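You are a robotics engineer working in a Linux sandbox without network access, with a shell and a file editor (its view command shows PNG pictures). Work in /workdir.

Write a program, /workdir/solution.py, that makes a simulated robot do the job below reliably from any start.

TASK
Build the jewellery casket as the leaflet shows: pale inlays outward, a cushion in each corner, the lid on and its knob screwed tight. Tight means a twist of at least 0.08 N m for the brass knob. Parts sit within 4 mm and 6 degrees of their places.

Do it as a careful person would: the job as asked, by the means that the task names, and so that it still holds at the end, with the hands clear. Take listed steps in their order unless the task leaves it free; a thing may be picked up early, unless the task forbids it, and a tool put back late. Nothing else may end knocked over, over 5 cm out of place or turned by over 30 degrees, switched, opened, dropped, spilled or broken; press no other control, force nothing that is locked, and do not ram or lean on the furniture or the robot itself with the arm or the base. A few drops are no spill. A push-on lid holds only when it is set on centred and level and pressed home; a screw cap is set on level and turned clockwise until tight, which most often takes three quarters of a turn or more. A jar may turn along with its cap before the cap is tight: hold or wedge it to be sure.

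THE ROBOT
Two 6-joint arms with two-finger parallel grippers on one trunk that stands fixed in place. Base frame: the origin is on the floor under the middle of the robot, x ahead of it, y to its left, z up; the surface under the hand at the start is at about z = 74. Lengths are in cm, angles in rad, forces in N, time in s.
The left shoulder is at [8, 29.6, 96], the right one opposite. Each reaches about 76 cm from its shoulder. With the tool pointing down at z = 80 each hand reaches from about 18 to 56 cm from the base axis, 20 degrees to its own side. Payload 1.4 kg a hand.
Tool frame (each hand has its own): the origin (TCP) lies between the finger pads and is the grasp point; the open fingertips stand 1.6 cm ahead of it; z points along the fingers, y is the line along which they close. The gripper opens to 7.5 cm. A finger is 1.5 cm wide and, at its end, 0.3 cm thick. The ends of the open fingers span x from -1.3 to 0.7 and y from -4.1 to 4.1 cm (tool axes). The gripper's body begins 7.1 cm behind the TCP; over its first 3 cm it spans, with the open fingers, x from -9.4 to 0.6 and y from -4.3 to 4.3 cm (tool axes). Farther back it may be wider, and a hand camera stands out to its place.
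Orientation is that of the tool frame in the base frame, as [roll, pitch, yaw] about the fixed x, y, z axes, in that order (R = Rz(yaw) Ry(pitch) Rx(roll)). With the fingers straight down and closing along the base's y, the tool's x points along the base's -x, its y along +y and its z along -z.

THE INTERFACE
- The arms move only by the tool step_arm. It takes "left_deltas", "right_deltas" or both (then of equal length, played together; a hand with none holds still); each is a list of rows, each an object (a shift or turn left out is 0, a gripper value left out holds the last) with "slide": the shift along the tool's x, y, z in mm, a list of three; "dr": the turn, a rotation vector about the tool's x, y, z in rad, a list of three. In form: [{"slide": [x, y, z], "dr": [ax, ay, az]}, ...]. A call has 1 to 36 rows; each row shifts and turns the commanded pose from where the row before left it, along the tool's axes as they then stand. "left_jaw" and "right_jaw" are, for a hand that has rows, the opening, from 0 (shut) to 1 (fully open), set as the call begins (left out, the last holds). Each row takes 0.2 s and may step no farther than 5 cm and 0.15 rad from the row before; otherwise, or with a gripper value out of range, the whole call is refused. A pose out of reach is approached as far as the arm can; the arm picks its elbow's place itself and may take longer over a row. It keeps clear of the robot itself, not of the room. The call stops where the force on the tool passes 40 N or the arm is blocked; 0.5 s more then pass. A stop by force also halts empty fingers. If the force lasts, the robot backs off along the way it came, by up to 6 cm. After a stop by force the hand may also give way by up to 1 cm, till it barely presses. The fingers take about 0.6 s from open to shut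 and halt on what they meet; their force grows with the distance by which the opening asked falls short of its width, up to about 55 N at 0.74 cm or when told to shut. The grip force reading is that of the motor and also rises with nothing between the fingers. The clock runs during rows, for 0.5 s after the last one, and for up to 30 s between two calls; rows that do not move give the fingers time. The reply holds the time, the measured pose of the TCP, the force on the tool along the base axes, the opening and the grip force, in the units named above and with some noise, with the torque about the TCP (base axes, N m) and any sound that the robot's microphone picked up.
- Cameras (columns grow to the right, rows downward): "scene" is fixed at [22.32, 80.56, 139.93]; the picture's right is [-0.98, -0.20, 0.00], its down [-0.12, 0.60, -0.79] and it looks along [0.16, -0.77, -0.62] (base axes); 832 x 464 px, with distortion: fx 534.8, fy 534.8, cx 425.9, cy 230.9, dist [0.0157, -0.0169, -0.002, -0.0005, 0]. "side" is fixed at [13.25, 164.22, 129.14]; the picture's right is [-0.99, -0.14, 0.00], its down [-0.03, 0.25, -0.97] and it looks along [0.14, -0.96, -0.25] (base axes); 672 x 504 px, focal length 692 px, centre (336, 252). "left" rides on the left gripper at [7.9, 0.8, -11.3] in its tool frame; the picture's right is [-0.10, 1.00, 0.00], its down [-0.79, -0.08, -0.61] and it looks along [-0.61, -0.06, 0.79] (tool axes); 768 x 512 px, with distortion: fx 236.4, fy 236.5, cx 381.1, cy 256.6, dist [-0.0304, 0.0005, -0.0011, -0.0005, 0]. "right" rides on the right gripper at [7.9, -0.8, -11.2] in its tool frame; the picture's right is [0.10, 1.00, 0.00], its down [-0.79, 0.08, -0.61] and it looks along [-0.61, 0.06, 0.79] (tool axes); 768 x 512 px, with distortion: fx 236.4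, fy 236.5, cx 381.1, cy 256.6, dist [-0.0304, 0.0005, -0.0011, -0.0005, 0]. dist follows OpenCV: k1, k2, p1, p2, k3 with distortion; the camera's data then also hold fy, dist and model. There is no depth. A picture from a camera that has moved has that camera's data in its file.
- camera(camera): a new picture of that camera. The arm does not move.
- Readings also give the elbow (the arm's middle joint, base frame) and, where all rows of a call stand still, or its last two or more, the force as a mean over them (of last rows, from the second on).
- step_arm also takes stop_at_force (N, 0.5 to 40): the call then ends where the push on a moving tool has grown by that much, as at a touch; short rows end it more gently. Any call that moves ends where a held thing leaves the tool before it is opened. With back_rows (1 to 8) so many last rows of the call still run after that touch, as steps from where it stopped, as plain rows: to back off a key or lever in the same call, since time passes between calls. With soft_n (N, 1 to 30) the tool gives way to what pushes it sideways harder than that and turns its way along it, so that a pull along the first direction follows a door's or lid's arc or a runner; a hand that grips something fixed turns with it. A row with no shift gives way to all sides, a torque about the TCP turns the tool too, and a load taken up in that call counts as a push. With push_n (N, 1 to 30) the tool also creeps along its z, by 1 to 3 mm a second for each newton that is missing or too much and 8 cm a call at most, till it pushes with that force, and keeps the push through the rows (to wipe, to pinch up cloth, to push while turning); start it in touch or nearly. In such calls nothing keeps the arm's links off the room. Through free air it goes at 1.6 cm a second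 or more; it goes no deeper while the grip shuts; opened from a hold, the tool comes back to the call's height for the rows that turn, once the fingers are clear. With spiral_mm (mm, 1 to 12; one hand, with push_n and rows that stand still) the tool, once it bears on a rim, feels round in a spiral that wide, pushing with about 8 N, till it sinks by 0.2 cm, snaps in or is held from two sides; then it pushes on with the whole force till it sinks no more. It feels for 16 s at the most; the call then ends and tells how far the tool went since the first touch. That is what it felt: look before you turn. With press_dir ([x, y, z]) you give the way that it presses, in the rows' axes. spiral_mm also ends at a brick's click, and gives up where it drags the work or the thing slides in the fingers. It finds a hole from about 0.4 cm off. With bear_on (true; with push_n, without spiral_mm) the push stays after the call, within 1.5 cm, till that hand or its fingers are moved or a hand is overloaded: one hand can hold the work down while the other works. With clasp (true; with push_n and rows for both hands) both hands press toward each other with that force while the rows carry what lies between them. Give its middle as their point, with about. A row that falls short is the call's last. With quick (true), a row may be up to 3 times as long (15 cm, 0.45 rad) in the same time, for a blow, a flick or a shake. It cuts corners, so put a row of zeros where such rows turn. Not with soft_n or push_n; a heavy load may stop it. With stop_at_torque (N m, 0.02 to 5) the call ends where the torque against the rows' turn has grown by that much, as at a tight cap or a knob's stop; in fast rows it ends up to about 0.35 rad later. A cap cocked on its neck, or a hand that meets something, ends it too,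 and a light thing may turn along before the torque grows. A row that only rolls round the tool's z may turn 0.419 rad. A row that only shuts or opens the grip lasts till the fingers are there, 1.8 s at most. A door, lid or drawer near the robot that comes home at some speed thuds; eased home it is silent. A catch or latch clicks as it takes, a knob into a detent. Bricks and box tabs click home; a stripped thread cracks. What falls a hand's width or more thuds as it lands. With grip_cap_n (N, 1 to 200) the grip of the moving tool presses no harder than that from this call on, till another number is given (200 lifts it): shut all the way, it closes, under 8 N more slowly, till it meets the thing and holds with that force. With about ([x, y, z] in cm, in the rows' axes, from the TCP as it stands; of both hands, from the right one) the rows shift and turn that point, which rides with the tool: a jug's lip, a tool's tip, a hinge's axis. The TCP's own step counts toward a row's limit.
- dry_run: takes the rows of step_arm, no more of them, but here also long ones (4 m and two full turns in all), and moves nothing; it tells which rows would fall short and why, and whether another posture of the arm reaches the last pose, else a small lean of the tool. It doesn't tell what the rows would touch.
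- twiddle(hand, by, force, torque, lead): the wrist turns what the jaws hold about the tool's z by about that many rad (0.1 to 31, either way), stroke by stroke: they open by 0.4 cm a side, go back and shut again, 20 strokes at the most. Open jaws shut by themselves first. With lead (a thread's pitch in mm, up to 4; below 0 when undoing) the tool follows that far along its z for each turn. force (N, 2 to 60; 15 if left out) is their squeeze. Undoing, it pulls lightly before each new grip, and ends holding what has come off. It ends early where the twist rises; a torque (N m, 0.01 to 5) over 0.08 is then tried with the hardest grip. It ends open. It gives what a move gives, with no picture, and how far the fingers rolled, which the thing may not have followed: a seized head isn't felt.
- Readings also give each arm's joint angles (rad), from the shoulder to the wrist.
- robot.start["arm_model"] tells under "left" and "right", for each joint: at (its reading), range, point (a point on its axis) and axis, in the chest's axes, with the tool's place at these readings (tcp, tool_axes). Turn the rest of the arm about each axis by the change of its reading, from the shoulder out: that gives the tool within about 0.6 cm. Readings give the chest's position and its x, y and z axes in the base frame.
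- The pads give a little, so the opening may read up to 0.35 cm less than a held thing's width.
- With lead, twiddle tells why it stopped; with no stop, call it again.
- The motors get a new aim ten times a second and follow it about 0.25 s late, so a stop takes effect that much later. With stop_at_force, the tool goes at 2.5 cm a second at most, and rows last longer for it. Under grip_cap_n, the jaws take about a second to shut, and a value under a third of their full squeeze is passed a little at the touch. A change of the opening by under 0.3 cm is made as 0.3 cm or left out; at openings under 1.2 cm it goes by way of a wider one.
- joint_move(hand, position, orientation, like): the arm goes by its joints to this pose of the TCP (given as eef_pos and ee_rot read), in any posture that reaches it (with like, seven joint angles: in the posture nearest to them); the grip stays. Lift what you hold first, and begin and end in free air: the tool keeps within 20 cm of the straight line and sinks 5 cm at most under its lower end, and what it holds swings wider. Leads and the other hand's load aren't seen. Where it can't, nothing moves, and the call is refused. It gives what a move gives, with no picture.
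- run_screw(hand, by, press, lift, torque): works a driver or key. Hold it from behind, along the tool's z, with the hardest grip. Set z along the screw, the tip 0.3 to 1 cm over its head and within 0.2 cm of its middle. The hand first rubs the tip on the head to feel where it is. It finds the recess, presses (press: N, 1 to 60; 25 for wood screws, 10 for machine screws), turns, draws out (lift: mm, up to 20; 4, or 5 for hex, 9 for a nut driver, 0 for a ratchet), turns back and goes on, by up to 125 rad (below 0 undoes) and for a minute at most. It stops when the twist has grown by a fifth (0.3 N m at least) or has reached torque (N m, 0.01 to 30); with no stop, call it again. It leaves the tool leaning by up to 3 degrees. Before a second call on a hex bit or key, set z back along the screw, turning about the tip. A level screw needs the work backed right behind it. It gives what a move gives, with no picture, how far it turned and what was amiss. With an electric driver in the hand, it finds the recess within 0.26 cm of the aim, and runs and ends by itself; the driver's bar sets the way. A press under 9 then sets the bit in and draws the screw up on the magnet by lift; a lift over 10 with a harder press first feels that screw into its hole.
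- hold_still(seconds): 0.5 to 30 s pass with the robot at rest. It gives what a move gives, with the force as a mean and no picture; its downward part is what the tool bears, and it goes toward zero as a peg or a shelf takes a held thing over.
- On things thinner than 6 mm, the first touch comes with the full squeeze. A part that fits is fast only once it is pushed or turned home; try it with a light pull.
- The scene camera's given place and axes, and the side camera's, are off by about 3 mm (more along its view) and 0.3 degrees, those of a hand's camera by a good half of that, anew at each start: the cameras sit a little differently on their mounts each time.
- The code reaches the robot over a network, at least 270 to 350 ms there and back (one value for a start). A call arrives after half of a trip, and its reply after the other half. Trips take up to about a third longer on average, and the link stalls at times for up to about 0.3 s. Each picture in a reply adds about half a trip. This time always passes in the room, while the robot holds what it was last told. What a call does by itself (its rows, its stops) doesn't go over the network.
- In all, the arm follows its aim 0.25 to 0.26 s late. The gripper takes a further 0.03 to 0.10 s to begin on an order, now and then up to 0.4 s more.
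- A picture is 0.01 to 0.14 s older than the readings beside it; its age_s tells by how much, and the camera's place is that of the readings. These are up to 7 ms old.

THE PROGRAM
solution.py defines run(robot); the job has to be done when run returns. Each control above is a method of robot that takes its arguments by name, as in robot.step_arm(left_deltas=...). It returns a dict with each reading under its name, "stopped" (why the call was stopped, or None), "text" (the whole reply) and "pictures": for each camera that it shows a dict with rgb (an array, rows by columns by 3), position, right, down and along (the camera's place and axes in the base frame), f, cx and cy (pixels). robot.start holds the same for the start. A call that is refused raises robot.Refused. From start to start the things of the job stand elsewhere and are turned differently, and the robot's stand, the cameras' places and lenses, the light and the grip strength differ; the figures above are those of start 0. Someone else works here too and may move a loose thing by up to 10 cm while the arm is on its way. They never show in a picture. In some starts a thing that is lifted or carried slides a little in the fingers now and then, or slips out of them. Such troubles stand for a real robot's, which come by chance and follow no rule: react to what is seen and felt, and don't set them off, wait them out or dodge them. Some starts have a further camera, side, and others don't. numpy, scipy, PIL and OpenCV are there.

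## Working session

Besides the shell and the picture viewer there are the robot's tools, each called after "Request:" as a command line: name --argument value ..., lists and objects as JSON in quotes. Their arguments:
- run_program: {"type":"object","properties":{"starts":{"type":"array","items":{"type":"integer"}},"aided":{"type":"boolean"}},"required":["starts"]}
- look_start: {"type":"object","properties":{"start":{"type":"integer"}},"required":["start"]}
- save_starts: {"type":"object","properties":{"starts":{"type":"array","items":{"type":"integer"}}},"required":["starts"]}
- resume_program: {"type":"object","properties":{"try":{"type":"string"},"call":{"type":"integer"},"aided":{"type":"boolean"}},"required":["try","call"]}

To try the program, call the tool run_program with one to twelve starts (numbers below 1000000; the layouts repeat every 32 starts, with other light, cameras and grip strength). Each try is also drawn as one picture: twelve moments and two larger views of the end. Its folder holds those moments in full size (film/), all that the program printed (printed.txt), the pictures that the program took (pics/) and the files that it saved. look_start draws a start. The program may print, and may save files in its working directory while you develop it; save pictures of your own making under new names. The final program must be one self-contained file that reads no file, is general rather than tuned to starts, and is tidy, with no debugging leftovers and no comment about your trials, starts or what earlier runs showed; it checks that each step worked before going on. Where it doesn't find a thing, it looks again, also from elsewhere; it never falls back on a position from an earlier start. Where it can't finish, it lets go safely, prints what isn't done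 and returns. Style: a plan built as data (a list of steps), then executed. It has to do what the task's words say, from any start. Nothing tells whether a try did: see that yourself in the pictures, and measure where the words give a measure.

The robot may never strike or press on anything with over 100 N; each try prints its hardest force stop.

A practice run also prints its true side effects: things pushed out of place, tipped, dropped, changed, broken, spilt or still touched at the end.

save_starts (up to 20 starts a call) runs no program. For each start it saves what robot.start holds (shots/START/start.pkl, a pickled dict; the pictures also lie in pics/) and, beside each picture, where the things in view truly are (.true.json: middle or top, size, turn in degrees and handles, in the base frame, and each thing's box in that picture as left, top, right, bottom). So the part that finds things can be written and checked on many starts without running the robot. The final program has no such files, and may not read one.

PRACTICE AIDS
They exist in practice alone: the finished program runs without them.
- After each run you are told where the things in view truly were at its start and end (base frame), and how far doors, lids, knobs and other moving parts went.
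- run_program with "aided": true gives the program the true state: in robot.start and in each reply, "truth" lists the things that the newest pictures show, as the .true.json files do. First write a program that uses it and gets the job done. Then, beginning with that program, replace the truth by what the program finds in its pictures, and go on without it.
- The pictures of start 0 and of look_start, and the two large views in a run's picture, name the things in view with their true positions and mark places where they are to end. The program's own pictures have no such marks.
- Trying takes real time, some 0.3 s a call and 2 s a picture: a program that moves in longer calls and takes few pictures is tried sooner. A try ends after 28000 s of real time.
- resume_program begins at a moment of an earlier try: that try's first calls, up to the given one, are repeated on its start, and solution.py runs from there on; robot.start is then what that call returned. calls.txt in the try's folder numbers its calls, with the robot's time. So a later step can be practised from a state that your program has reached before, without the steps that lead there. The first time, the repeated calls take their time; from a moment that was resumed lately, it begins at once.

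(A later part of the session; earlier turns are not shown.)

```bash
cd /workdir; ls; wc -l src/*.py dev/*.py
```

```text
a1.py
a2.py
a3.py
a4.py
a5.py
a6.py
a7.py
a8.py
crop.py
dev
pics
rect.py
runs
shots
solution.py
src
start0
t1.py
t2.py
t3.py
t4.py
t5.py
truth.py
v
  160 src/arm.py
   23 src/devtools.py
  216 src/find.py
  102 src/geom.py
  122 src/hand.py
   71 src/kit.py
   55 src/room.py
  223 src/see.py
  112 src/solid.py
   32 dev/data.py
   21 dev/dbg.py
   55 dev/kin0.py
   38 dev/model0.py
   61 dev/rig.py
  163 dev/vis0.py
 1454 total
```

```bash
cd /workdir; cat src/devtools.py src/geom.py src/solid.py src/kit.py
```

```text
"""Development only: logging. Lines that end in '# dev' are stripped by build.py."""
import numpy as np, pickle, time, zlib
np.set_printoptions(precision=2,suppress=True,linewidth=200)
MM=np.array([10,10,10,57.3,57.3,57.3])
NOTES=[]; STATE=dict(calls=0,shots=0,quiet=False)
def note(*a,**k):
    if 'view' in k:
        v=k.pop('view'); k['T']=v.T.copy(); k['mask']=zlib.compress(np.packbits(v.mask).tobytes()); k['shot']=STATE['shots']; v.call=STATE['calls']
    NOTES.append((STATE['calls'],a,k))
    if not STATE['quiet']:
        with open('notes.txt','a') as f: print(f"[{STATE['calls']}]",*[round(float(x),3) if isinstance(x,(float,np.floating)) else x for x in a],file=f)
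class Spy:
    def __init__(s,robot): s._r=robot; s.start=robot.start; s.Refused=robot.Refused; s.log=[]
    def __getattr__(s,n):
        if n.startswith('__'): raise AttributeError(n)
        f=getattr(s._r,n)
        def g(**k):
            STATE['calls']+=1; STATE['shots']+=n=='camera'; r=f(**k); s.log.append((n,k,{a:b for a,b in r.items() if a!='pictures'}))
            t=[l for l in r['text'].split('\n') if not l.startswith(('time_s','left','right','chest'))]
            if n!='camera' and t: note('TEXT',t)
            return r
        return g
    def save(s): pickle.dump(dict(log=s.log,start=s.start,notes=NOTES),open('log.pkl','wb'))
import numpy as np
from scipy.spatial.transform import Rotation
from devtools import *  # dev

# ---------------------------------------------------------------- geometry

X, Y, Z = np.eye(3)
DOWN = np.diag([-1., 1., -1.])
DEG = np.pi / 180


def expm(v):
    return Rotation.from_rotvec(v).as_matrix()


def logm(R):
    return Rotation.from_matrix(R).as_rotvec()


def rx(a):
    c, s = np.cos(a), np.sin(a)
    return np.array([[1, 0, 0], [0, c, -s], [0, s, c]])


def ry(a):
    c, s = np.cos(a), np.sin(a)
    return np.array([[c, 0, s], [0, 1, 0], [-s, 0, c]])


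def rz(a):
    c, s = np.cos(a), np.sin(a)
    return np.array([[c, -s, 0], [s, c, 0], [0, 0, 1]])


def frame(p=(0, 0, 0), R=None):
    T = np.eye(4)
    T[:3, 3] = p
    if R is not None:
        T[:3, :3] = R
    return T


def inv(T):
    return frame(-T[:3, :3].T @ T[:3, 3], T[:3, :3].T)


def apply(T, P):
    return np.asarray(P, float) @ T[:3, :3].T + T[:3, 3]


def moved(T, x):
    """T shifted by x[:3] and turned by x[3:] along its own axes."""
    return T @ frame(x[:3], expm(x[3:]))


def shifted(T, d):
    """T shifted along the base axes."""
    return frame(T[:3, 3] + d, T[:3, :3])


def twisted(T, x):
    """T shifted by x[:3] and turned by x[3:] along the base axes."""
    return frame(T[:3, 3] + x[:3], expm(x[3:]) @ T[:3, :3])


def twist(A, B):
    """Shift and turn, along the base axes, that take A to B."""
    return np.r_[B[:3, 3] - A[:3, 3], logm(B[:3, :3] @ A[:3, :3].T)]


def apart(A, B):
    """Distance and angle between two frames."""
    x = twist(A, B)
    return np.linalg.norm(x[:3]), np.linalg.norm(x[3:])


def between(A, B, step=1.5, turn=0.1):
    """Frames along the straight way from A (left out) to B."""
    x = twist(A, B)
    n = int(max(1, np.ceil(np.linalg.norm(x[:3]) / step), np.ceil(np.linalg.norm(x[3:]) / turn)))
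    return [twisted(A, x * i / n) for i in range(1, n + 1)]


def downward(yaw=0., pitch=0., roll=0.):
    """Tool axes with the fingers down, then leant ahead (pitch), to the left (roll) and yawed."""
    return rz(yaw) @ ry(-pitch) @ rx(roll) @ DOWN


def heading(T):
    return np.arctan2(T[1, 0], T[0, 0])


def wrapped(a):
    return (a + np.pi) % (2 * np.pi) - np.pi


def unit(v):
    return v / (np.linalg.norm(v, axis=-1, keepdims=True) + 1e-12)


def grid(*axes):
    return np.stack(np.meshgrid(*axes, indexing='ij'), -1).reshape(-1, len(axes))
from geom import *

# ---------------------------------------------------------------- solids made of boxes

AIR, TABLE, BEECH, FELT, WALNUT, VELVET, MAPLE, BRASS, PAPER, UNKNOWN = range(10)
COLOURS = np.array([(1, 1, 1), (215, 185, 125), (215, 170, 105), (75, 110, 75), (115, 72, 42),
                    (145, 45, 52), (220, 190, 125), (190, 150, 50), (215, 200, 180), (128, 128, 128)], float)


def box(x, y, z, material=AIR):
    """Each extent is a half width about zero or a pair of bounds."""
    spans = np.array([(-a, a) if np.isscalar(a) else sorted(a) for a in (x, y, z)], float)
    return spans[:, 0], spans[:, 1], material


def cut(solid, *voids):
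    """The boxes that are left of a box once the voids are taken out of it."""
    boxes = [solid]
    for void_lo, void_hi, _ in voids:
        left = []
        for lo, hi, material in boxes:
            if (np.minimum(hi, void_hi) - np.maximum(lo, void_lo) <= 1e-6).any():
                left.append((lo, hi, material))
                continue
            for a in (2, 0, 1):
                axis = np.arange(3) == a
                if void_lo[a] > lo[a] + 1e-6:
                    left.append((lo, np.where(axis, void_lo, hi), material))
                    lo = np.where(axis, void_lo, lo)
                if void_hi[a] < hi[a] - 1e-6:
                    left.append((np.where(axis, void_hi, lo), hi, material))
                    hi = np.where(axis, void_hi, hi)
        boxes = left
    return boxes


def turned(profile, squareness=2.):
    """Points on rings (radius, height) about z; they are circles, or rounded squares if squarer."""
    way = np.stack([f(np.arange(40) * np.pi / 20) for f in (np.cos, np.sin)], 1)
    way /= np.linalg.norm(way, squareness, axis=1)[:, None]
    return np.vstack([np.c_[radius * way, np.full(40, z)] for radius, z in profile])


class Shape:
    """A union of boxes, with sample points (P) and directions (D) along its edges.

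    A round thing also has a skin: points on its surface, whose outline is what pictures show of it.
    """

    def __init__(self, boxes, spacing=0.5, skin=None):
        self.skin = skin
        self.lo, self.hi, self.mat = (np.array(column) for column in zip(*boxes))
        self.bounds = np.array([self.lo.min(0), self.hi.max(0)])
        points, axes = [], []
        for lo, size in zip(self.lo, self.hi - self.lo):
            for a in np.flatnonzero((size > 0.12) & (size < 100)):
                n = int(max(1, round(min(size[a] / spacing, 1.7 * (size[a] / spacing) ** 0.75))))
                points.append(lo + size * np.roll(grid((np.arange(n) + 0.5) / n, (0, 1), (0, 1)), a, 1))
                axes += [a] * 4 * n
        P, A, E = np.vstack(points), np.array(axes), np.eye(3)
        around = np.sort([self.material(P + 0.02 * (u * E[(A + 1) % 3] + v * E[(A + 2) % 3]))
                          for u in (-1, 1) for v in (-1, 1)], 0)
        air = (around == AIR).sum(0)
        keep = np.flatnonzero((air == 1) | (air == 3) | ((air == 2) & (around[2] != around[3])))
        keep = keep[np.unique(np.round(2 * P[keep] / spacing + 0.13), axis=0, return_index=True)[1]]
        self.P, self.D = (P[keep], E[A[keep]]) if skin is None else (skin, None)

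    def material(self, P):
        inside = ((P[:, None] > self.lo) & (P[:, None] < self.hi)).all(2)
        return np.where(inside.any(1), self.mat[::-1][inside[:, ::-1].argmax(1)], AIR)

    def cast(self, origin, rays):
        """The rays that hit, with the length, material and face axis of each hit."""
        k = 1 / np.where(np.abs(rays) < 1e-9, 1e-9, rays).T
        a, b = (self.bounds - origin)[:, :, None] * k
        near = np.flatnonzero(np.minimum(a, b).max(0) < np.maximum(a, b).min(0))
        k = k[:, near]
        best, mat, axis = np.full(len(near), np.inf), np.zeros(len(near), int), np.zeros(len(near), int)
        for lo, hi, material in zip(self.lo - origin, self.hi - origin, self.mat) if len(near) else ():
            a, b = lo[:, None] * k, hi[:, None] * k
            enter = np.minimum(a, b)
            t = enter.max(0)
            hit = np.flatnonzero((t < np.maximum(a, b).min(0)) & (t > 0) & (t < best + 1e-4))
            best[hit], mat[hit], axis[hit] = t[hit], material, enter[:, hit].argmax(0)
        ok = np.isfinite(best)
        return near[ok], best[ok], mat[ok], axis[ok]


class Body:
    """A named shape at a pose T in the base frame; a firm one may serve as a landmark."""

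    def __init__(self, name, shape, T, firm=False):
        self.name, self.shape, self.T, self.firm = name, shape, T, firm
        self.seat, self.views, self.merit, self.margin = None, [], 0, 0

    def middle(self):
        return apply(self.T, self.shape.bounds.mean(0))


def cast(bodies, origin, rays):
    """For each ray: length to the first hit, its material, the body's number and the normal."""
    n = len(rays)
    length, mat, who, normal = np.full(n, 1e4), np.full(n, UNKNOWN), np.full(n, -1), np.zeros((n, 3))
    for j, body in enumerate(bodies):
        R = body.T[:3, :3]
        local = rays @ R
        hits = body.shape.cast((origin - body.T[:3, 3]) @ R, local)
        nearer = hits[1] < length[hits[0]]
        i, t, material, axis = (column[nearer] for column in hits)
        length[i], mat[i], who[i] = t, material, j
        normal[i] = -np.sign(local[i, axis])[:, None] * R.T[axis]
    return length, mat, who, normal
from solid import *

# ---------------------------------------------------------------- the kit
# The bench frame has its origin on the floor under the middle of the casket's base.

TABLE_Z, MAT_Z, FLOOR_Z, RIM_Z = 74.0, 75.1, 76.7, 81.7
TABLE_EDGE, MAT_X, MAT_Y = -24.7, (-20.5, 11.5), 37.0
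HOLE_X, HOLE_Y, SLOT_Y = 5.6, 8.0, 2.6
POST_HALF, POST_TALL, TENON_TALL = 0.89, 6.25, 1.25
PANEL_HALF, PANEL_TALL, DIVIDER_HALF, DIVIDER_TALL = 0.35, 5.0, 0.2, 3.4
STRIP_X, STRIP_Z, STRIP_HOLES = -15.5, 76.4, (-7.5, -2.0, 3.5, 9.0)
RACK_X, RACK_PITCH, RACK_Y, RACK_Z = 8.4, 4.3, 24.5, 76.08
LID_REST, LID_PLUG, LID_TOP, STUD_TOP = (3.7, -25.0, 76.5), 0.7, 1.28, 2.0
CUSHION_HALF, CUSHION_TALL = 2.15, 2.8
CORNERS = ((1, 1), (-1, 1), (-1, -1), (1, -1))


def panel_shape(half_length, grooves):
    """Lies along y with its inlay facing -x and its origin in the middle of its lower edge."""
    voids = [box((0.06, 1), (y - 0.255, y + 0.255), 9) for y in grooves]
    return Shape(cut(box(PANEL_HALF, half_length, (0, PANEL_TALL), WALNUT), *voids)
                 + [box((-PANEL_HALF, -0.3), half_length - 1.58, (1.76, 3.27), MAPLE)])


def divider_shape(half_length, slots, slot_z):
    voids = [box(1, (y - 0.255, y + 0.255), slot_z) for y in slots]
    return Shape(cut(box(DIVIDER_HALF, half_length, (0, DIVIDER_TALL), MAPLE), *voids))


# A post has its origin at the tip of its tenon and its grooves in the faces toward -x and -y.
POST = Shape(cut(box(POST_HALF, POST_HALF, (TENON_TALL, POST_TALL), WALNUT),
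                 box((-2, -0.5), 0.4, 9), box(0.4, (-2, -0.5), 9))
             + [box(0.43, 0.43, (0, TENON_TALL), WALNUT)], 0.3)
LONG_PANEL = panel_shape(7.44, (-SLOT_Y, SLOT_Y))
SHORT_PANEL = panel_shape(5.04, (0,))
LONG_DIVIDER = divider_shape(7.88, (-SLOT_Y, SLOT_Y), (1.67, 9))
CROSS_DIVIDER = divider_shape(5.48, (0,), (-9, 1.73))
RACKED = (LONG_PANEL, LONG_PANEL, SHORT_PANEL, SHORT_PANEL, LONG_DIVIDER, CROSS_DIVIDER, CROSS_DIVIDER)
LID = Shape([box(4.6, 7.0, (0, LID_PLUG), WALNUT), box(6.76, 9.19, (LID_PLUG, LID_TOP), WALNUT),
             box(4.21, 6.6, (LID_TOP - 0.05, LID_TOP), MAPLE)])
CUSHION = Shape([box(*half, (0, CUSHION_TALL), VELVET) for half in ((2.1, 1.1), (1.1, 2.1), (1.75, 1.75))],
                skin=turned([(2.05, 0), (2.17, 0.3), (2.17, 2.55), (2.0, 2.85)], 3.3))
KNOB = Shape([box(*half, (1.3, 2.4), BRASS) for half in ((1.15, 0.55), (0.55, 1.15), (0.9, 0.9))],
             skin=turned([(1.2, 1.5), (1.2, 2.25), (0.6, 2.5)]))
# The leaflet has its origin in the middle of its lower edge and leans back toward +x.
LEAFLET = Shape([box((0, 0.3), 21.2, (0, 30.5), PAPER)], 0.2)
LEAFLET_LEAN = 28 * DEG


def bench_shape():
    """The table, the mat, and what is fixed on it: base, cleats, holed strip and rack."""
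    boxes = [box((TABLE_EDGE, 150), 150, (70, TABLE_Z), TABLE), box(MAT_X, MAT_Y, (TABLE_Z, 75.03), BEECH),
             box((MAT_X[0] + 0.74, MAT_X[1] - 0.74), MAT_Y - 0.73, (74.5, 75.15), FELT)]
    holes = [box((a * HOLE_X - 0.47, a * HOLE_X + 0.47), (b * HOLE_Y - 0.47, b * HOLE_Y + 0.47), 99)
             for a, b in CORNERS]
    boxes += cut(box(7.19, 9.59, (MAT_Z, FLOOR_Z), WALNUT), *holes)
    boxes.append(box(5.0, 6.9, (FLOOR_Z - 0.1, FLOOR_Z), VELVET))
    for a in (-1, 1):
        boxes += [box((a * 7.27, a * 8.25), 4.99, (MAT_Z, 75.87), BEECH),
                  box(3.49, (a * 9.67, a * 10.65), (MAT_Z, 75.87), BEECH)]
    holes = [box((STRIP_X - 0.48, STRIP_X + 0.48), (y - 0.48, y + 0.48), 99) for y in STRIP_HOLES]
    boxes += cut(box((STRIP_X - 1.41, STRIP_X + 1.41), (-8.91, 10.41), (MAT_Z, STRIP_Z), BEECH), *holes)
    for k, shape in enumerate(RACKED):
        middle, half = np.array([RACK_X - k * RACK_PITCH, RACK_Y]), shape.bounds[1, :2]
        outer, inner = half + (0.54, 0.6), half + 0.05
        boxes += cut(box(*zip(middle - outer, middle + outer), (MAT_Z, RACK_Z), BEECH),
                     box(*zip(middle - inner, middle + inner), 99))
    return Shape(boxes)


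BENCH = bench_shape()
```

```bash
cd /workdir; cat src/see.py src/arm.py
```

```text
import cv2
from kit import *

# ---------------------------------------------------------------- fitting the model to pictures

# Slices through a finger in the tool frame: z, least x, greatest x, inner y, outer y.
FINGER = np.array([(1.6, -0.5, 0.7, 0.0, 0.3), (0.0, -2.0, 0.8, 0.07, 0.87), (-2.0, -4.0, 0.85, 0.16, 1.66),
                   (-4.3, -8.5, 1.0, 0.26, 2.76), (-6.9, -9.2, 0.7, 0.3, 2.8)])


class View:
    """A picture, with the camera's pose as told and as fitted (T)."""

    def __init__(self, picture):
        self.rgb = np.asarray(picture['rgb'], np.uint8)
        self.h, self.w = self.rgb.shape[:2]
        self.f = np.array([picture['f'], picture.get('fy', picture['f'])])
        self.c = np.array([picture['cx'], picture['cy']])
        self.dist = np.array(picture.get('dist', np.zeros(5)), float)
        U, _, V = np.linalg.svd(np.stack([picture['right'], picture['down'], picture['along']], 1))
        self.told = self.T = frame(picture['position'], U @ V)
        self.mask = np.zeros((self.h, self.w), bool)

    def pixels(self, C):
        """Pixels of points given in the camera's frame."""
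        xy = np.clip(C[..., :2] / np.maximum(C[..., 2:], 1e-3), -2.6, 2.6)
        x, y = xy[..., 0], xy[..., 1]
        k1, k2, p1, p2, k3 = self.dist
        r = x * x + y * y
        g = 1 + r * (k1 + r * (k2 + r * k3))
        return np.stack([x * g + 2 * p1 * x * y + p2 * (r + 2 * x * x),
                         y * g + p1 * (r + 2 * y * y) + 2 * p2 * x * y], -1) * self.f + self.c

    def project(self, P):
        return self.pixels(apply(inv(self.T), P))

    def rays(self, uv):
        C = np.ones((len(uv), 3))
        C[:, :2] = (uv - self.c) / self.f
        for _ in range(4):
            C[:, :2] += (uv - self.pixels(C)) / self.f
        return C @ self.T[:3, :3].T

    def shows(self, P, margin=3):
        """Which points lie inside the picture and off the masked part."""
        C = apply(inv(self.T), P)
        uv = self.pixels(C)
        spread = np.linalg.norm(C[:, :2] / np.maximum(C[:, 2:], 1e-3) * self.f / (self.w, self.h), axis=1)
        ok = ((C[:, 2] > 2) & (spread < 0.9) & (uv > margin).all(1)
              & (uv < (self.w - 1 - margin, self.h - 1 - margin)).all(1))
        u, v = np.round(uv[ok]).astype(int).T
        ok[ok] = ~self.mask[v, u]
        return ok

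    def sample(self, uv, image=None):
        uv, image = uv.astype(np.float32), self.rgb.astype(np.float32) if image is None else image
        return cv2.remap(image, uv[..., 0], uv[..., 1], cv2.INTER_LINEAR, borderMode=cv2.BORDER_REPLICATE)

    def mask_out(self, solids):
        """Masks convex solids, each given by points in the camera's frame."""
        mask = self.mask.astype(np.uint8)
        for C in solids:
            cv2.fillConvexPoly(mask, cv2.convexHull(np.round(self.pixels(C)).astype(np.int32)), 1)
        self.mask = cv2.dilate(mask, np.ones((9, 9))) > 0

    def mask_gripper(self, mount, gap):
        """Masks the hand's own fingers and body; mount is the camera's pose in the tool frame."""
        solids = [grid((-9, 1.0), (-5, 5), (-7.5, -5.7)), grid((-8, 0.8), (-3.6, 3.6), (-13, -7))]
        for side in (-1, 1):
            rings = [grid(s[1:3], side * (gap / 2 + s[3:]), s[:1]) for s in FINGER]
            solids += [np.vstack(pair) for pair in zip(rings, rings[1:])]
        self.mask_out([apply(inv(mount), P) for P in solids])


def tone(colour):
    """Log brightness and red-green balance: what edges are told by."""
    level = np.log(colour + 12)
    return np.stack([level.mean(-1), 2.5 * (level[..., 1] - level[..., 0])], -1)


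def outline(view, P):
    """Evenly spread points and directions along the outline that a convex skin has in a view."""
    P = P[cv2.convexHull(view.project(P).astype(np.float32), returnPoints=False)[:, 0]]
    D = np.roll(P, -1, 0) - P
    ends = np.r_[0, np.cumsum(np.linalg.norm(D, axis=1))]
    at = np.interp(np.arange(0.15, ends[-1], 0.3), ends, np.arange(len(ends)))
    i = at.astype(int)
    return P[i] + (at - i)[:, None] * D[i], unit(D[i])


def visible_edges(view, bodies, wanted, room=2.0):
    """Edge points of the wanted bodies that show a clean step, with their normals and that step."""
    rounded = wanted[0].shape.skin is not None
    if rounded:
        P, D = outline(view, apply(wanted[0].T, wanted[0].shape.skin))
        bodies = [b for b in bodies if b is not wanted[0]]
    else:
        P = np.vstack([apply(b.T, b.shape.P) for b in wanted])
        D = np.vstack([b.shape.D @ b.T[:3, :3].T for b in wanted])
    eye = view.T[:3, 3]
    i = np.flatnonzero(view.shows(P))
    rays = P[i] - eye
    i = i[cast(bodies, eye, rays)[0] > 1 - (0.3 if rounded else 0.03) / np.linalg.norm(rays, axis=1)]
    uv = view.project(P[i])
    normal = unit(view.project(P[i] + 0.01 * D[i]) - uv)[:, ::-1] * (1, -1)
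    probes = uv[:, None] + np.array([-room, -0.25, 0.25, room])[:, None] * normal[:, None]
    _, mat, _, N = cast(bodies, eye, view.rays(probes.reshape(-1, 2)))
    mat, N = mat.reshape(-1, 4), N.reshape(-1, 4, 3)
    if rounded:
        mat[:, :2], N[:, :2] = wanted[0].shape.mat[0], 0.5 * Z
    even = ((mat[:, ::2] == mat[:, 1::2]) & (np.abs(N[:, ::2] - N[:, 1::2]).sum(2) < 0.3)).all(1)
    shade = tone(COLOURS[mat[:, 1:3]] * (0.55 + 0.45 * N[:, 1:3, 2:].clip(-0.5, 1)))
    step = shade[:, 1] - shade[:, 0]
    ok = even & (np.linalg.norm(step, axis=1) > 0.2) & (mat != UNKNOWN).all(1)
    return P[i][ok], normal[ok], step[ok]


def find_edges(view, P, normal, step, reach):
    """Searches along each normal for the expected step; gives its pixel and a weight."""
    def profile(at, offsets):
        line = at[:, None] + offsets[:, None] * normal[:, None]
        return sum(view.sample(line + a * normal[:, None, ::-1] * (-1, 1), rgb) for a in (-1.2, 0, 1.2)) / 3

    if not len(P):
        return np.zeros((0, 2)), np.zeros(0)
    rgb = view.rgb.astype(np.float32)
    pitch, k = (0.5, 3) if reach < 9 else (1.0, 2)
    n = round(reach / pitch) + k + 1
    offsets, at = np.arange(-n, n + 1) * pitch, view.project(P)
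    tones = tone(profile(at, offsets))
    rise, e = tones[:, 2 * k:] - tones[:, :-2 * k], unit(step)[:, None]
    score = (rise * e).sum(2) - 0.4 * np.abs(rise[..., 0] * e[..., 1] - rise[..., 1] * e[..., 0])
    offsets, peak = offsets[k:-k], np.zeros(score.shape, bool)
    peak[:, 1:-1] = (score[:, 1:-1] >= score[:, :-2]) & (score[:, 1:-1] > score[:, 2:])
    worth = np.minimum(score / np.linalg.norm(step, axis=1)[:, None], 1) * np.exp(-0.5 * (offsets / reach) ** 2)
    worth = np.where(peak & (score > 0.12), worth, 0)
    at, worth = at + offsets[worth.argmax(1), None] * normal, worth.max(1)
    near = np.arange(-5, 6) * 0.5
    for _ in range(2 if reach < 9 else 0):
        c = profile(at, near)
        w = np.maximum((np.diff(c, axis=1) * (c[:, 8] - c[:, 2])[:, None]).sum(2), 0) ** 2 * np.hanning(12)[1:-1]
        at = at + ((w * (near[1:] - 0.25)).sum(1) / (w.sum(1) + 1e-9))[:, None] * normal
    return at, np.where(worth > 0.2, np.minimum(1.5 * worth, 1), 0)


def align(thing, views, bodies, wanted, sigma, reaches, prior=None):
    """Moves thing (a view, or the one wanted body) till the wanted edges lie on those in the views.

    sigma is how far it may be from the prior along and about its own axes, as six numbers or as a
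    root of their covariance. Gives the share of edge points that match, and how many do.
    """
    prior = thing.T if prior is None else prior
    root = np.linalg.inv(np.diag(sigma) if np.ndim(sigma) == 1 else sigma)

    def misses(T):
        out = []
        for view, (P, normal, at) in zip(views, found):
            to_camera = inv(T) if thing is view else inv(view.T) @ T @ inv(start)
            out.append(((view.pixels(apply(to_camera, P)) - at) * normal).sum(1))
        return np.concatenate(out)

    for reach in reaches:
        start, found, weight = thing.T, [], []
        for view in views:
            P, normal, step = visible_edges(view, bodies, wanted)
            at, w = find_edges(view, P, normal, step, reach)
            found.append((P, normal, at))
            weight.append(w)
        weight = np.concatenate([[], *weight])
        if weight.sum() < 4:
            return 0., 0
        for scale in (reach / 2, reach / 3, reach / 5, max(reach / 8, 0.4)):
            r = misses(thing.T)
            J = np.stack([(misses(moved(thing.T, 1e-4 * d)) - r) / 1e-4 for d in np.eye(6)], 1)
            w = weight / (1 + (r / scale) ** 2) ** 2 / max(scale, 0.7) ** 2
            off = twist(np.eye(4), inv(prior) @ thing.T)
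            thing.T = moved(thing.T, -np.linalg.solve(J.T @ (J * w[:, None]) + root.T @ root,
                                                      J.T @ (w * r) + root.T @ root @ off))
    matched = (np.abs(misses(thing.T)) < 1) & (weight > 0)
    return matched.mean(), matched.sum()


def agreement(body, views, bodies):
    """How many more of a body's edge points the views bear out than not, and how many they show."""
    total = count = 0
    for view in views:
        P, normal, step = visible_edges(view, bodies, [body], 1.5)
        if len(P):
            line = view.project(P)[:, None] + np.array([-2, -1.5, -1, 1, 1.5, 2])[:, None] * normal[:, None]
            tones = tone(view.sample(line))
            rise = ((tones[:, 3:] - tones[:, :3]) * unit(step)[:, None]).sum(2).max(1)
            total += (np.clip(rise / (0.6 * np.linalg.norm(step, axis=1)), -0.3, 1) - 0.45).sum()
            count += len(P)
    return total, count


def felt_and_velvet(view):
    """How green and how red each pixel is, each from 0 to 1."""
    r, g, b = np.moveaxis(np.log(cv2.GaussianBlur(view.rgb.astype(np.float32), (0, 0), 1.2) + 6), -1, 0)
    return np.dstack([np.minimum(g - r + 0.03, g - b - 0.05) / 0.08, (r - 2 * g + b - 0.5) / 0.2]).clip(0, 1)


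def aim_roughly(view, bodies, span=0.14):
    """Turns the camera till felt and velvet lie where the picture has them."""
    uv = grid(np.arange(4, view.w, 9), np.arange(4, view.h, 9))
    rays = view.rays(uv[~view.mask[uv[:, 1], uv[:, 0]]].astype(float))
    length, mat, _, _ = cast(bodies, view.T[:3, 3], rays)
    known = (mat != UNKNOWN) & (length < 90)
    if known.sum() < 50:
        return
    P = (view.T[:3, 3] + length[:, None] * rays)[known]
    want = np.stack([np.where(mat[known] == FELT, 1, -1), np.where(mat[known] == VELVET, 2, -1)], 1)
    maps = np.dstack([cv2.GaussianBlur(felt_and_velvet(view), (0, 0), 3), np.ones((view.h, view.w))])
    maps[view.mask] = 0
    maps = np.pad(maps[1:-1, 1:-1], ((1, 1), (1, 1), (0, 0))).astype(np.float32)

    def score(T):
        m = view.sample(view.pixels(apply(inv(T), P))[None], maps)[0]
        return ((2 * m[:, :2] - m[:, 2:]) * want).sum() / max(m[:, 2].sum(), 0.7 * len(P))

    for step, n in ((span / 3, 3), (span / 7, 1), (span / 14, 1)):
        turns = grid(*[np.arange(-n, n + 1) * step] * 3)
        view.T = max((moved(view.T, np.r_[0, 0, 0, turn]) for turn in turns), key=score)
from geom import *

# ---------------------------------------------------------------- the arms

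# How far each joint's command leads its reading while it turns up, and while it turns down (rad).
LEAD_UP = np.array([0.006, 0.023, 0.012, 0.014, 0.016, 0.014])
LEAD_DOWN = np.array([-0.007, -0.030, -0.022, -0.015, -0.015, -0.014])
BACKLASH = np.array([0.0033, 0.001, 0.001, 0.001, 0.003, 0.0015])


class Chain:
    """Closed-form kinematics of one arm: swing, shoulder, elbow, wrist pitch, wrist lean and roll."""

    def __init__(self, model, chest):
        points, axes = np.array(model['point']) + chest, np.array(model['axis'])
        tool = frame(np.array(model['tcp']) + chest, np.array(model['tool_axes']).T)
        wrist = points[5] + axes[5] * ((points[6] - points[5]) @ axes[5])
        self.base = np.r_[points[0, :2], points[1, 2]]
        self.offset = np.linalg.norm((points[1] - points[0])[:2])
        self.links = np.linalg.norm(np.diff([points[1], points[3], points[4], wrist], axis=0), axis=1)
        self.wrist = apply(inv(tool), wrist)
        self.q0, self.at = self.inverse(tool), np.delete(model['at'], 2)
        self.sign = np.sign((self.joints(self.q0)[1] * np.delete(axes, 2, 0)).sum(1))
        span = np.delete(model['range'], 2, 0) - self.at[:, None]
        self.limits = np.sort(self.q0[:, None] + self.sign[:, None] * span, 1)

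    def joints(self, q):
        """A point on each joint's axis, those axes, and the tool's pose."""
        swing, pitch = rz(q[0]), np.cumsum(q[1:4])
        steps = np.stack([self.links * np.sin(pitch), np.zeros(3), self.links * np.cos(pitch)], 1)
        points = self.base + np.cumsum(np.vstack([self.offset * X, steps]), 0) @ swing.T
        hand = swing @ ry(pitch[2] - np.pi)
        R = hand @ rx(q[4]) @ DOWN @ rz(q[5])
        return (np.vstack([self.base, points, points[3]]), np.array([Z, *[swing[:, 1]] * 3, hand[:, 0], R[:, 2]]),
                frame(points[3] - R @ self.wrist, R))

    def forward(self, q):
        return self.joints(q)[2]

    def jacobian(self, q):
        points, axes, T = self.joints(q)
        return np.hstack([np.cross(axes, T[:3, 3] - points), axes]).T

    def inverse(self, T):
        """Joints for a pose; beyond reach the elbow's angle comes out negative."""
        wrist = apply(T, self.wrist) - self.base
        swing = np.arctan2(wrist[1], wrist[0])
        M = rz(-swing) @ T[:3, :3]
        pitch, lean = np.arctan2(M[0, 2], M[2, 2]) % (2 * np.pi), np.arcsin(np.clip(M[1, 2], -1, 1))
        upper, fore, last = self.links
        out = np.hypot(*wrist[:2]) - self.offset - last * np.sin(pitch)
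        up = wrist[2] - last * np.cos(pitch)
        bend = (out * out + up * up - upper ** 2 - fore ** 2) / (2 * upper * fore)
        elbow = np.arccos(max(bend, -1)) if bend <= 1 else -np.sqrt(2 * (bend - 1))
        shoulder = np.arctan2(out, up) - np.arctan2(fore * np.sin(elbow), upper + fore * np.cos(elbow))
        roll = heading((ry(pitch - np.pi) @ rx(lean) @ DOWN).T @ M)
        return np.array([swing, shoulder, elbow, pitch - shoulder - elbow, lean, roll])


class Calibration:
    """Learns from the hand's camera where the tool truly is for given joint readings."""

    # Joint offsets, tool shift, stand shift, backlash, sag, stand tilt, joint gains.
    SIGMA = np.repeat([0.05, 1.0, 0.7, 0.001, 0.01, 0.005, 0.01], [6, 3, 3, 6, 5, 2, 6])
    WEIGHT = np.repeat([12., 250.], 3)
    TYPICAL = np.array([0, 0.8, 1.3, 1.0, 0, 0])

    def __init__(self, chain):
        self.chain, self.theta = chain, np.zeros(len(self.SIGMA))
        self.sights, self.latest = [], None

    def features(self, q, slack):
        J, T, pitch = self.chain.jacobian(q), self.chain.forward(q), np.sin(np.cumsum(q[1:4]))
        ahead, aside, _ = T[:3, 2] @ rz(q[0])
        sag = J[:, [1, 1, 2, 3, 4]] * (pitch[0], pitch[1], pitch[1], 0.3 * pitch[2] + 0.7 * ahead, aside)
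        T = twisted(T, -J @ (slack * BACKLASH * (1, 0, 0, 0, 1, 1)))
        return T, np.hstack([J, np.vstack([T[:3, :3], np.zeros((3, 3))]), np.eye(6)[:, :3], J * slack, sag,
                             np.eye(6)[:, 3:5], J * (q - self.TYPICAL)]) * self.SIGMA

    def tool(self, q, slack):
        T, F = self.features(q, slack)
        error = F @ self.theta
        if self.latest is not None:
            where, rest = self.latest
            distance, angle = apart(where, T)
            error = error + rest * np.exp(-(distance / 12) ** 2 - (angle / 0.5) ** 2)
        return twisted(T, error)

    def learn(self, q, slack, true):
        T, F = self.features(q, slack)
        error = twist(T, true)
        self.sights = [s for s in self.sights if (np.array(apart(s[0], T)) > (1.0, 0.1)).any()]
        self.sights.append((T, F * self.WEIGHT[:, None], error * self.WEIGHT))
        A, y = np.vstack([s[1] for s in self.sights]), np.concatenate([s[2] for s in self.sights])
        self.theta = np.linalg.solve(A.T @ A + np.eye(A.shape[1]), A.T @ y)
        self.latest = T, error - F @ self.theta


class Arm:
    """One arm: keeps track of its command and moves the tool by its true pose."""

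    def __init__(self, robot, side):
        self.robot, self.side = robot, side
        self.chain = Chain(robot.start['arm_model'][side], np.array(robot.start['chest position']))
        self.calibration = Calibration(self.chain)
        self.q, self.slack = self.chain.q0, np.zeros(6)
        self.take(robot.start)
        self.command = self.q

    def take(self, reply):
        """Reads a reply: the position is steady, the angles are not, so the two are blended."""
        side, self.reply = self.side, reply
        self.read = frame(reply[side + '_eef_pos'], Rotation.from_euler('xyz', reply[side + '_ee_rot']).as_matrix())
        chain = self.chain
        q = chain.q0 + chain.sign * (np.delete(reply[side + '_joint angles'], 2) - chain.at)
        weight = np.repeat([1 / 0.006, 1 / 0.001], 3)
        A = np.vstack([chain.jacobian(q) * weight[:, None], np.eye(6) / 0.001])
        miss = np.r_[twist(chain.forward(q), self.read) * weight, np.zeros(6)]
        self.turn_to(q + np.linalg.lstsq(A, miss, rcond=None)[0])
        self.gap, self.squeeze = reply[side + '_finger_gap'], reply[side + '_finger_force']
        self.force = np.array(reply[side + '_contact_force'])

    def turn_to(self, q):
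        self.q, self.slack = q, np.clip(self.slack + (q - self.q) / BACKLASH, -1, 1)

    @property
    def tool(self):
        return self.calibration.tool(self.q, self.slack)

    def joints_for(self, T, slack=None):
        """The joint readings at which the tool truly is at T."""
        slack, aim = self.slack if slack is None else slack, T
        for _ in range(4):
            q = self.chain.inverse(aim)
            aim = twisted(aim, twist(self.calibration.tool(q, slack), T))
        return self.chain.inverse(aim)

    def lead(self, q, way):
        """How far the command must be ahead for each joint to turn that way; way 0 is at ease."""
        load = np.ones(6)
        load[1] = np.hypot(*(apply(self.chain.forward(q), self.chain.wrist) - self.chain.base)[:2]) / 45
        return load * ((LEAD_UP + LEAD_DOWN) + (LEAD_UP - LEAD_DOWN) * np.clip(way, -1, 1)) / 2

    def send(self, commands, jaw=None, **options):
        """Plays joint commands as rows, one each."""
        rows, last = [], self.chain.forward(self.command)
        for q in commands:
            T = self.chain.forward(q)
            for step in between(last, T, 4.8, 0.145):
                x = twist(np.eye(4), inv(last) @ step)
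                rows.append({'slide': (10 * x[:3]).tolist(), 'dr': x[3:].tolist()})
                last = step
        if jaw is not None:
            options[self.side + '_jaw'] = float(np.clip(jaw / 7.5, 0, 1))
        for i in range(0, len(rows), 36):
            self.take(self.robot.step_arm(**{self.side + '_deltas': rows[i:i + 36]}, **options))
            if self.reply['stopped']:
                break
        self.command = commands[-1]
        return self.reply
```

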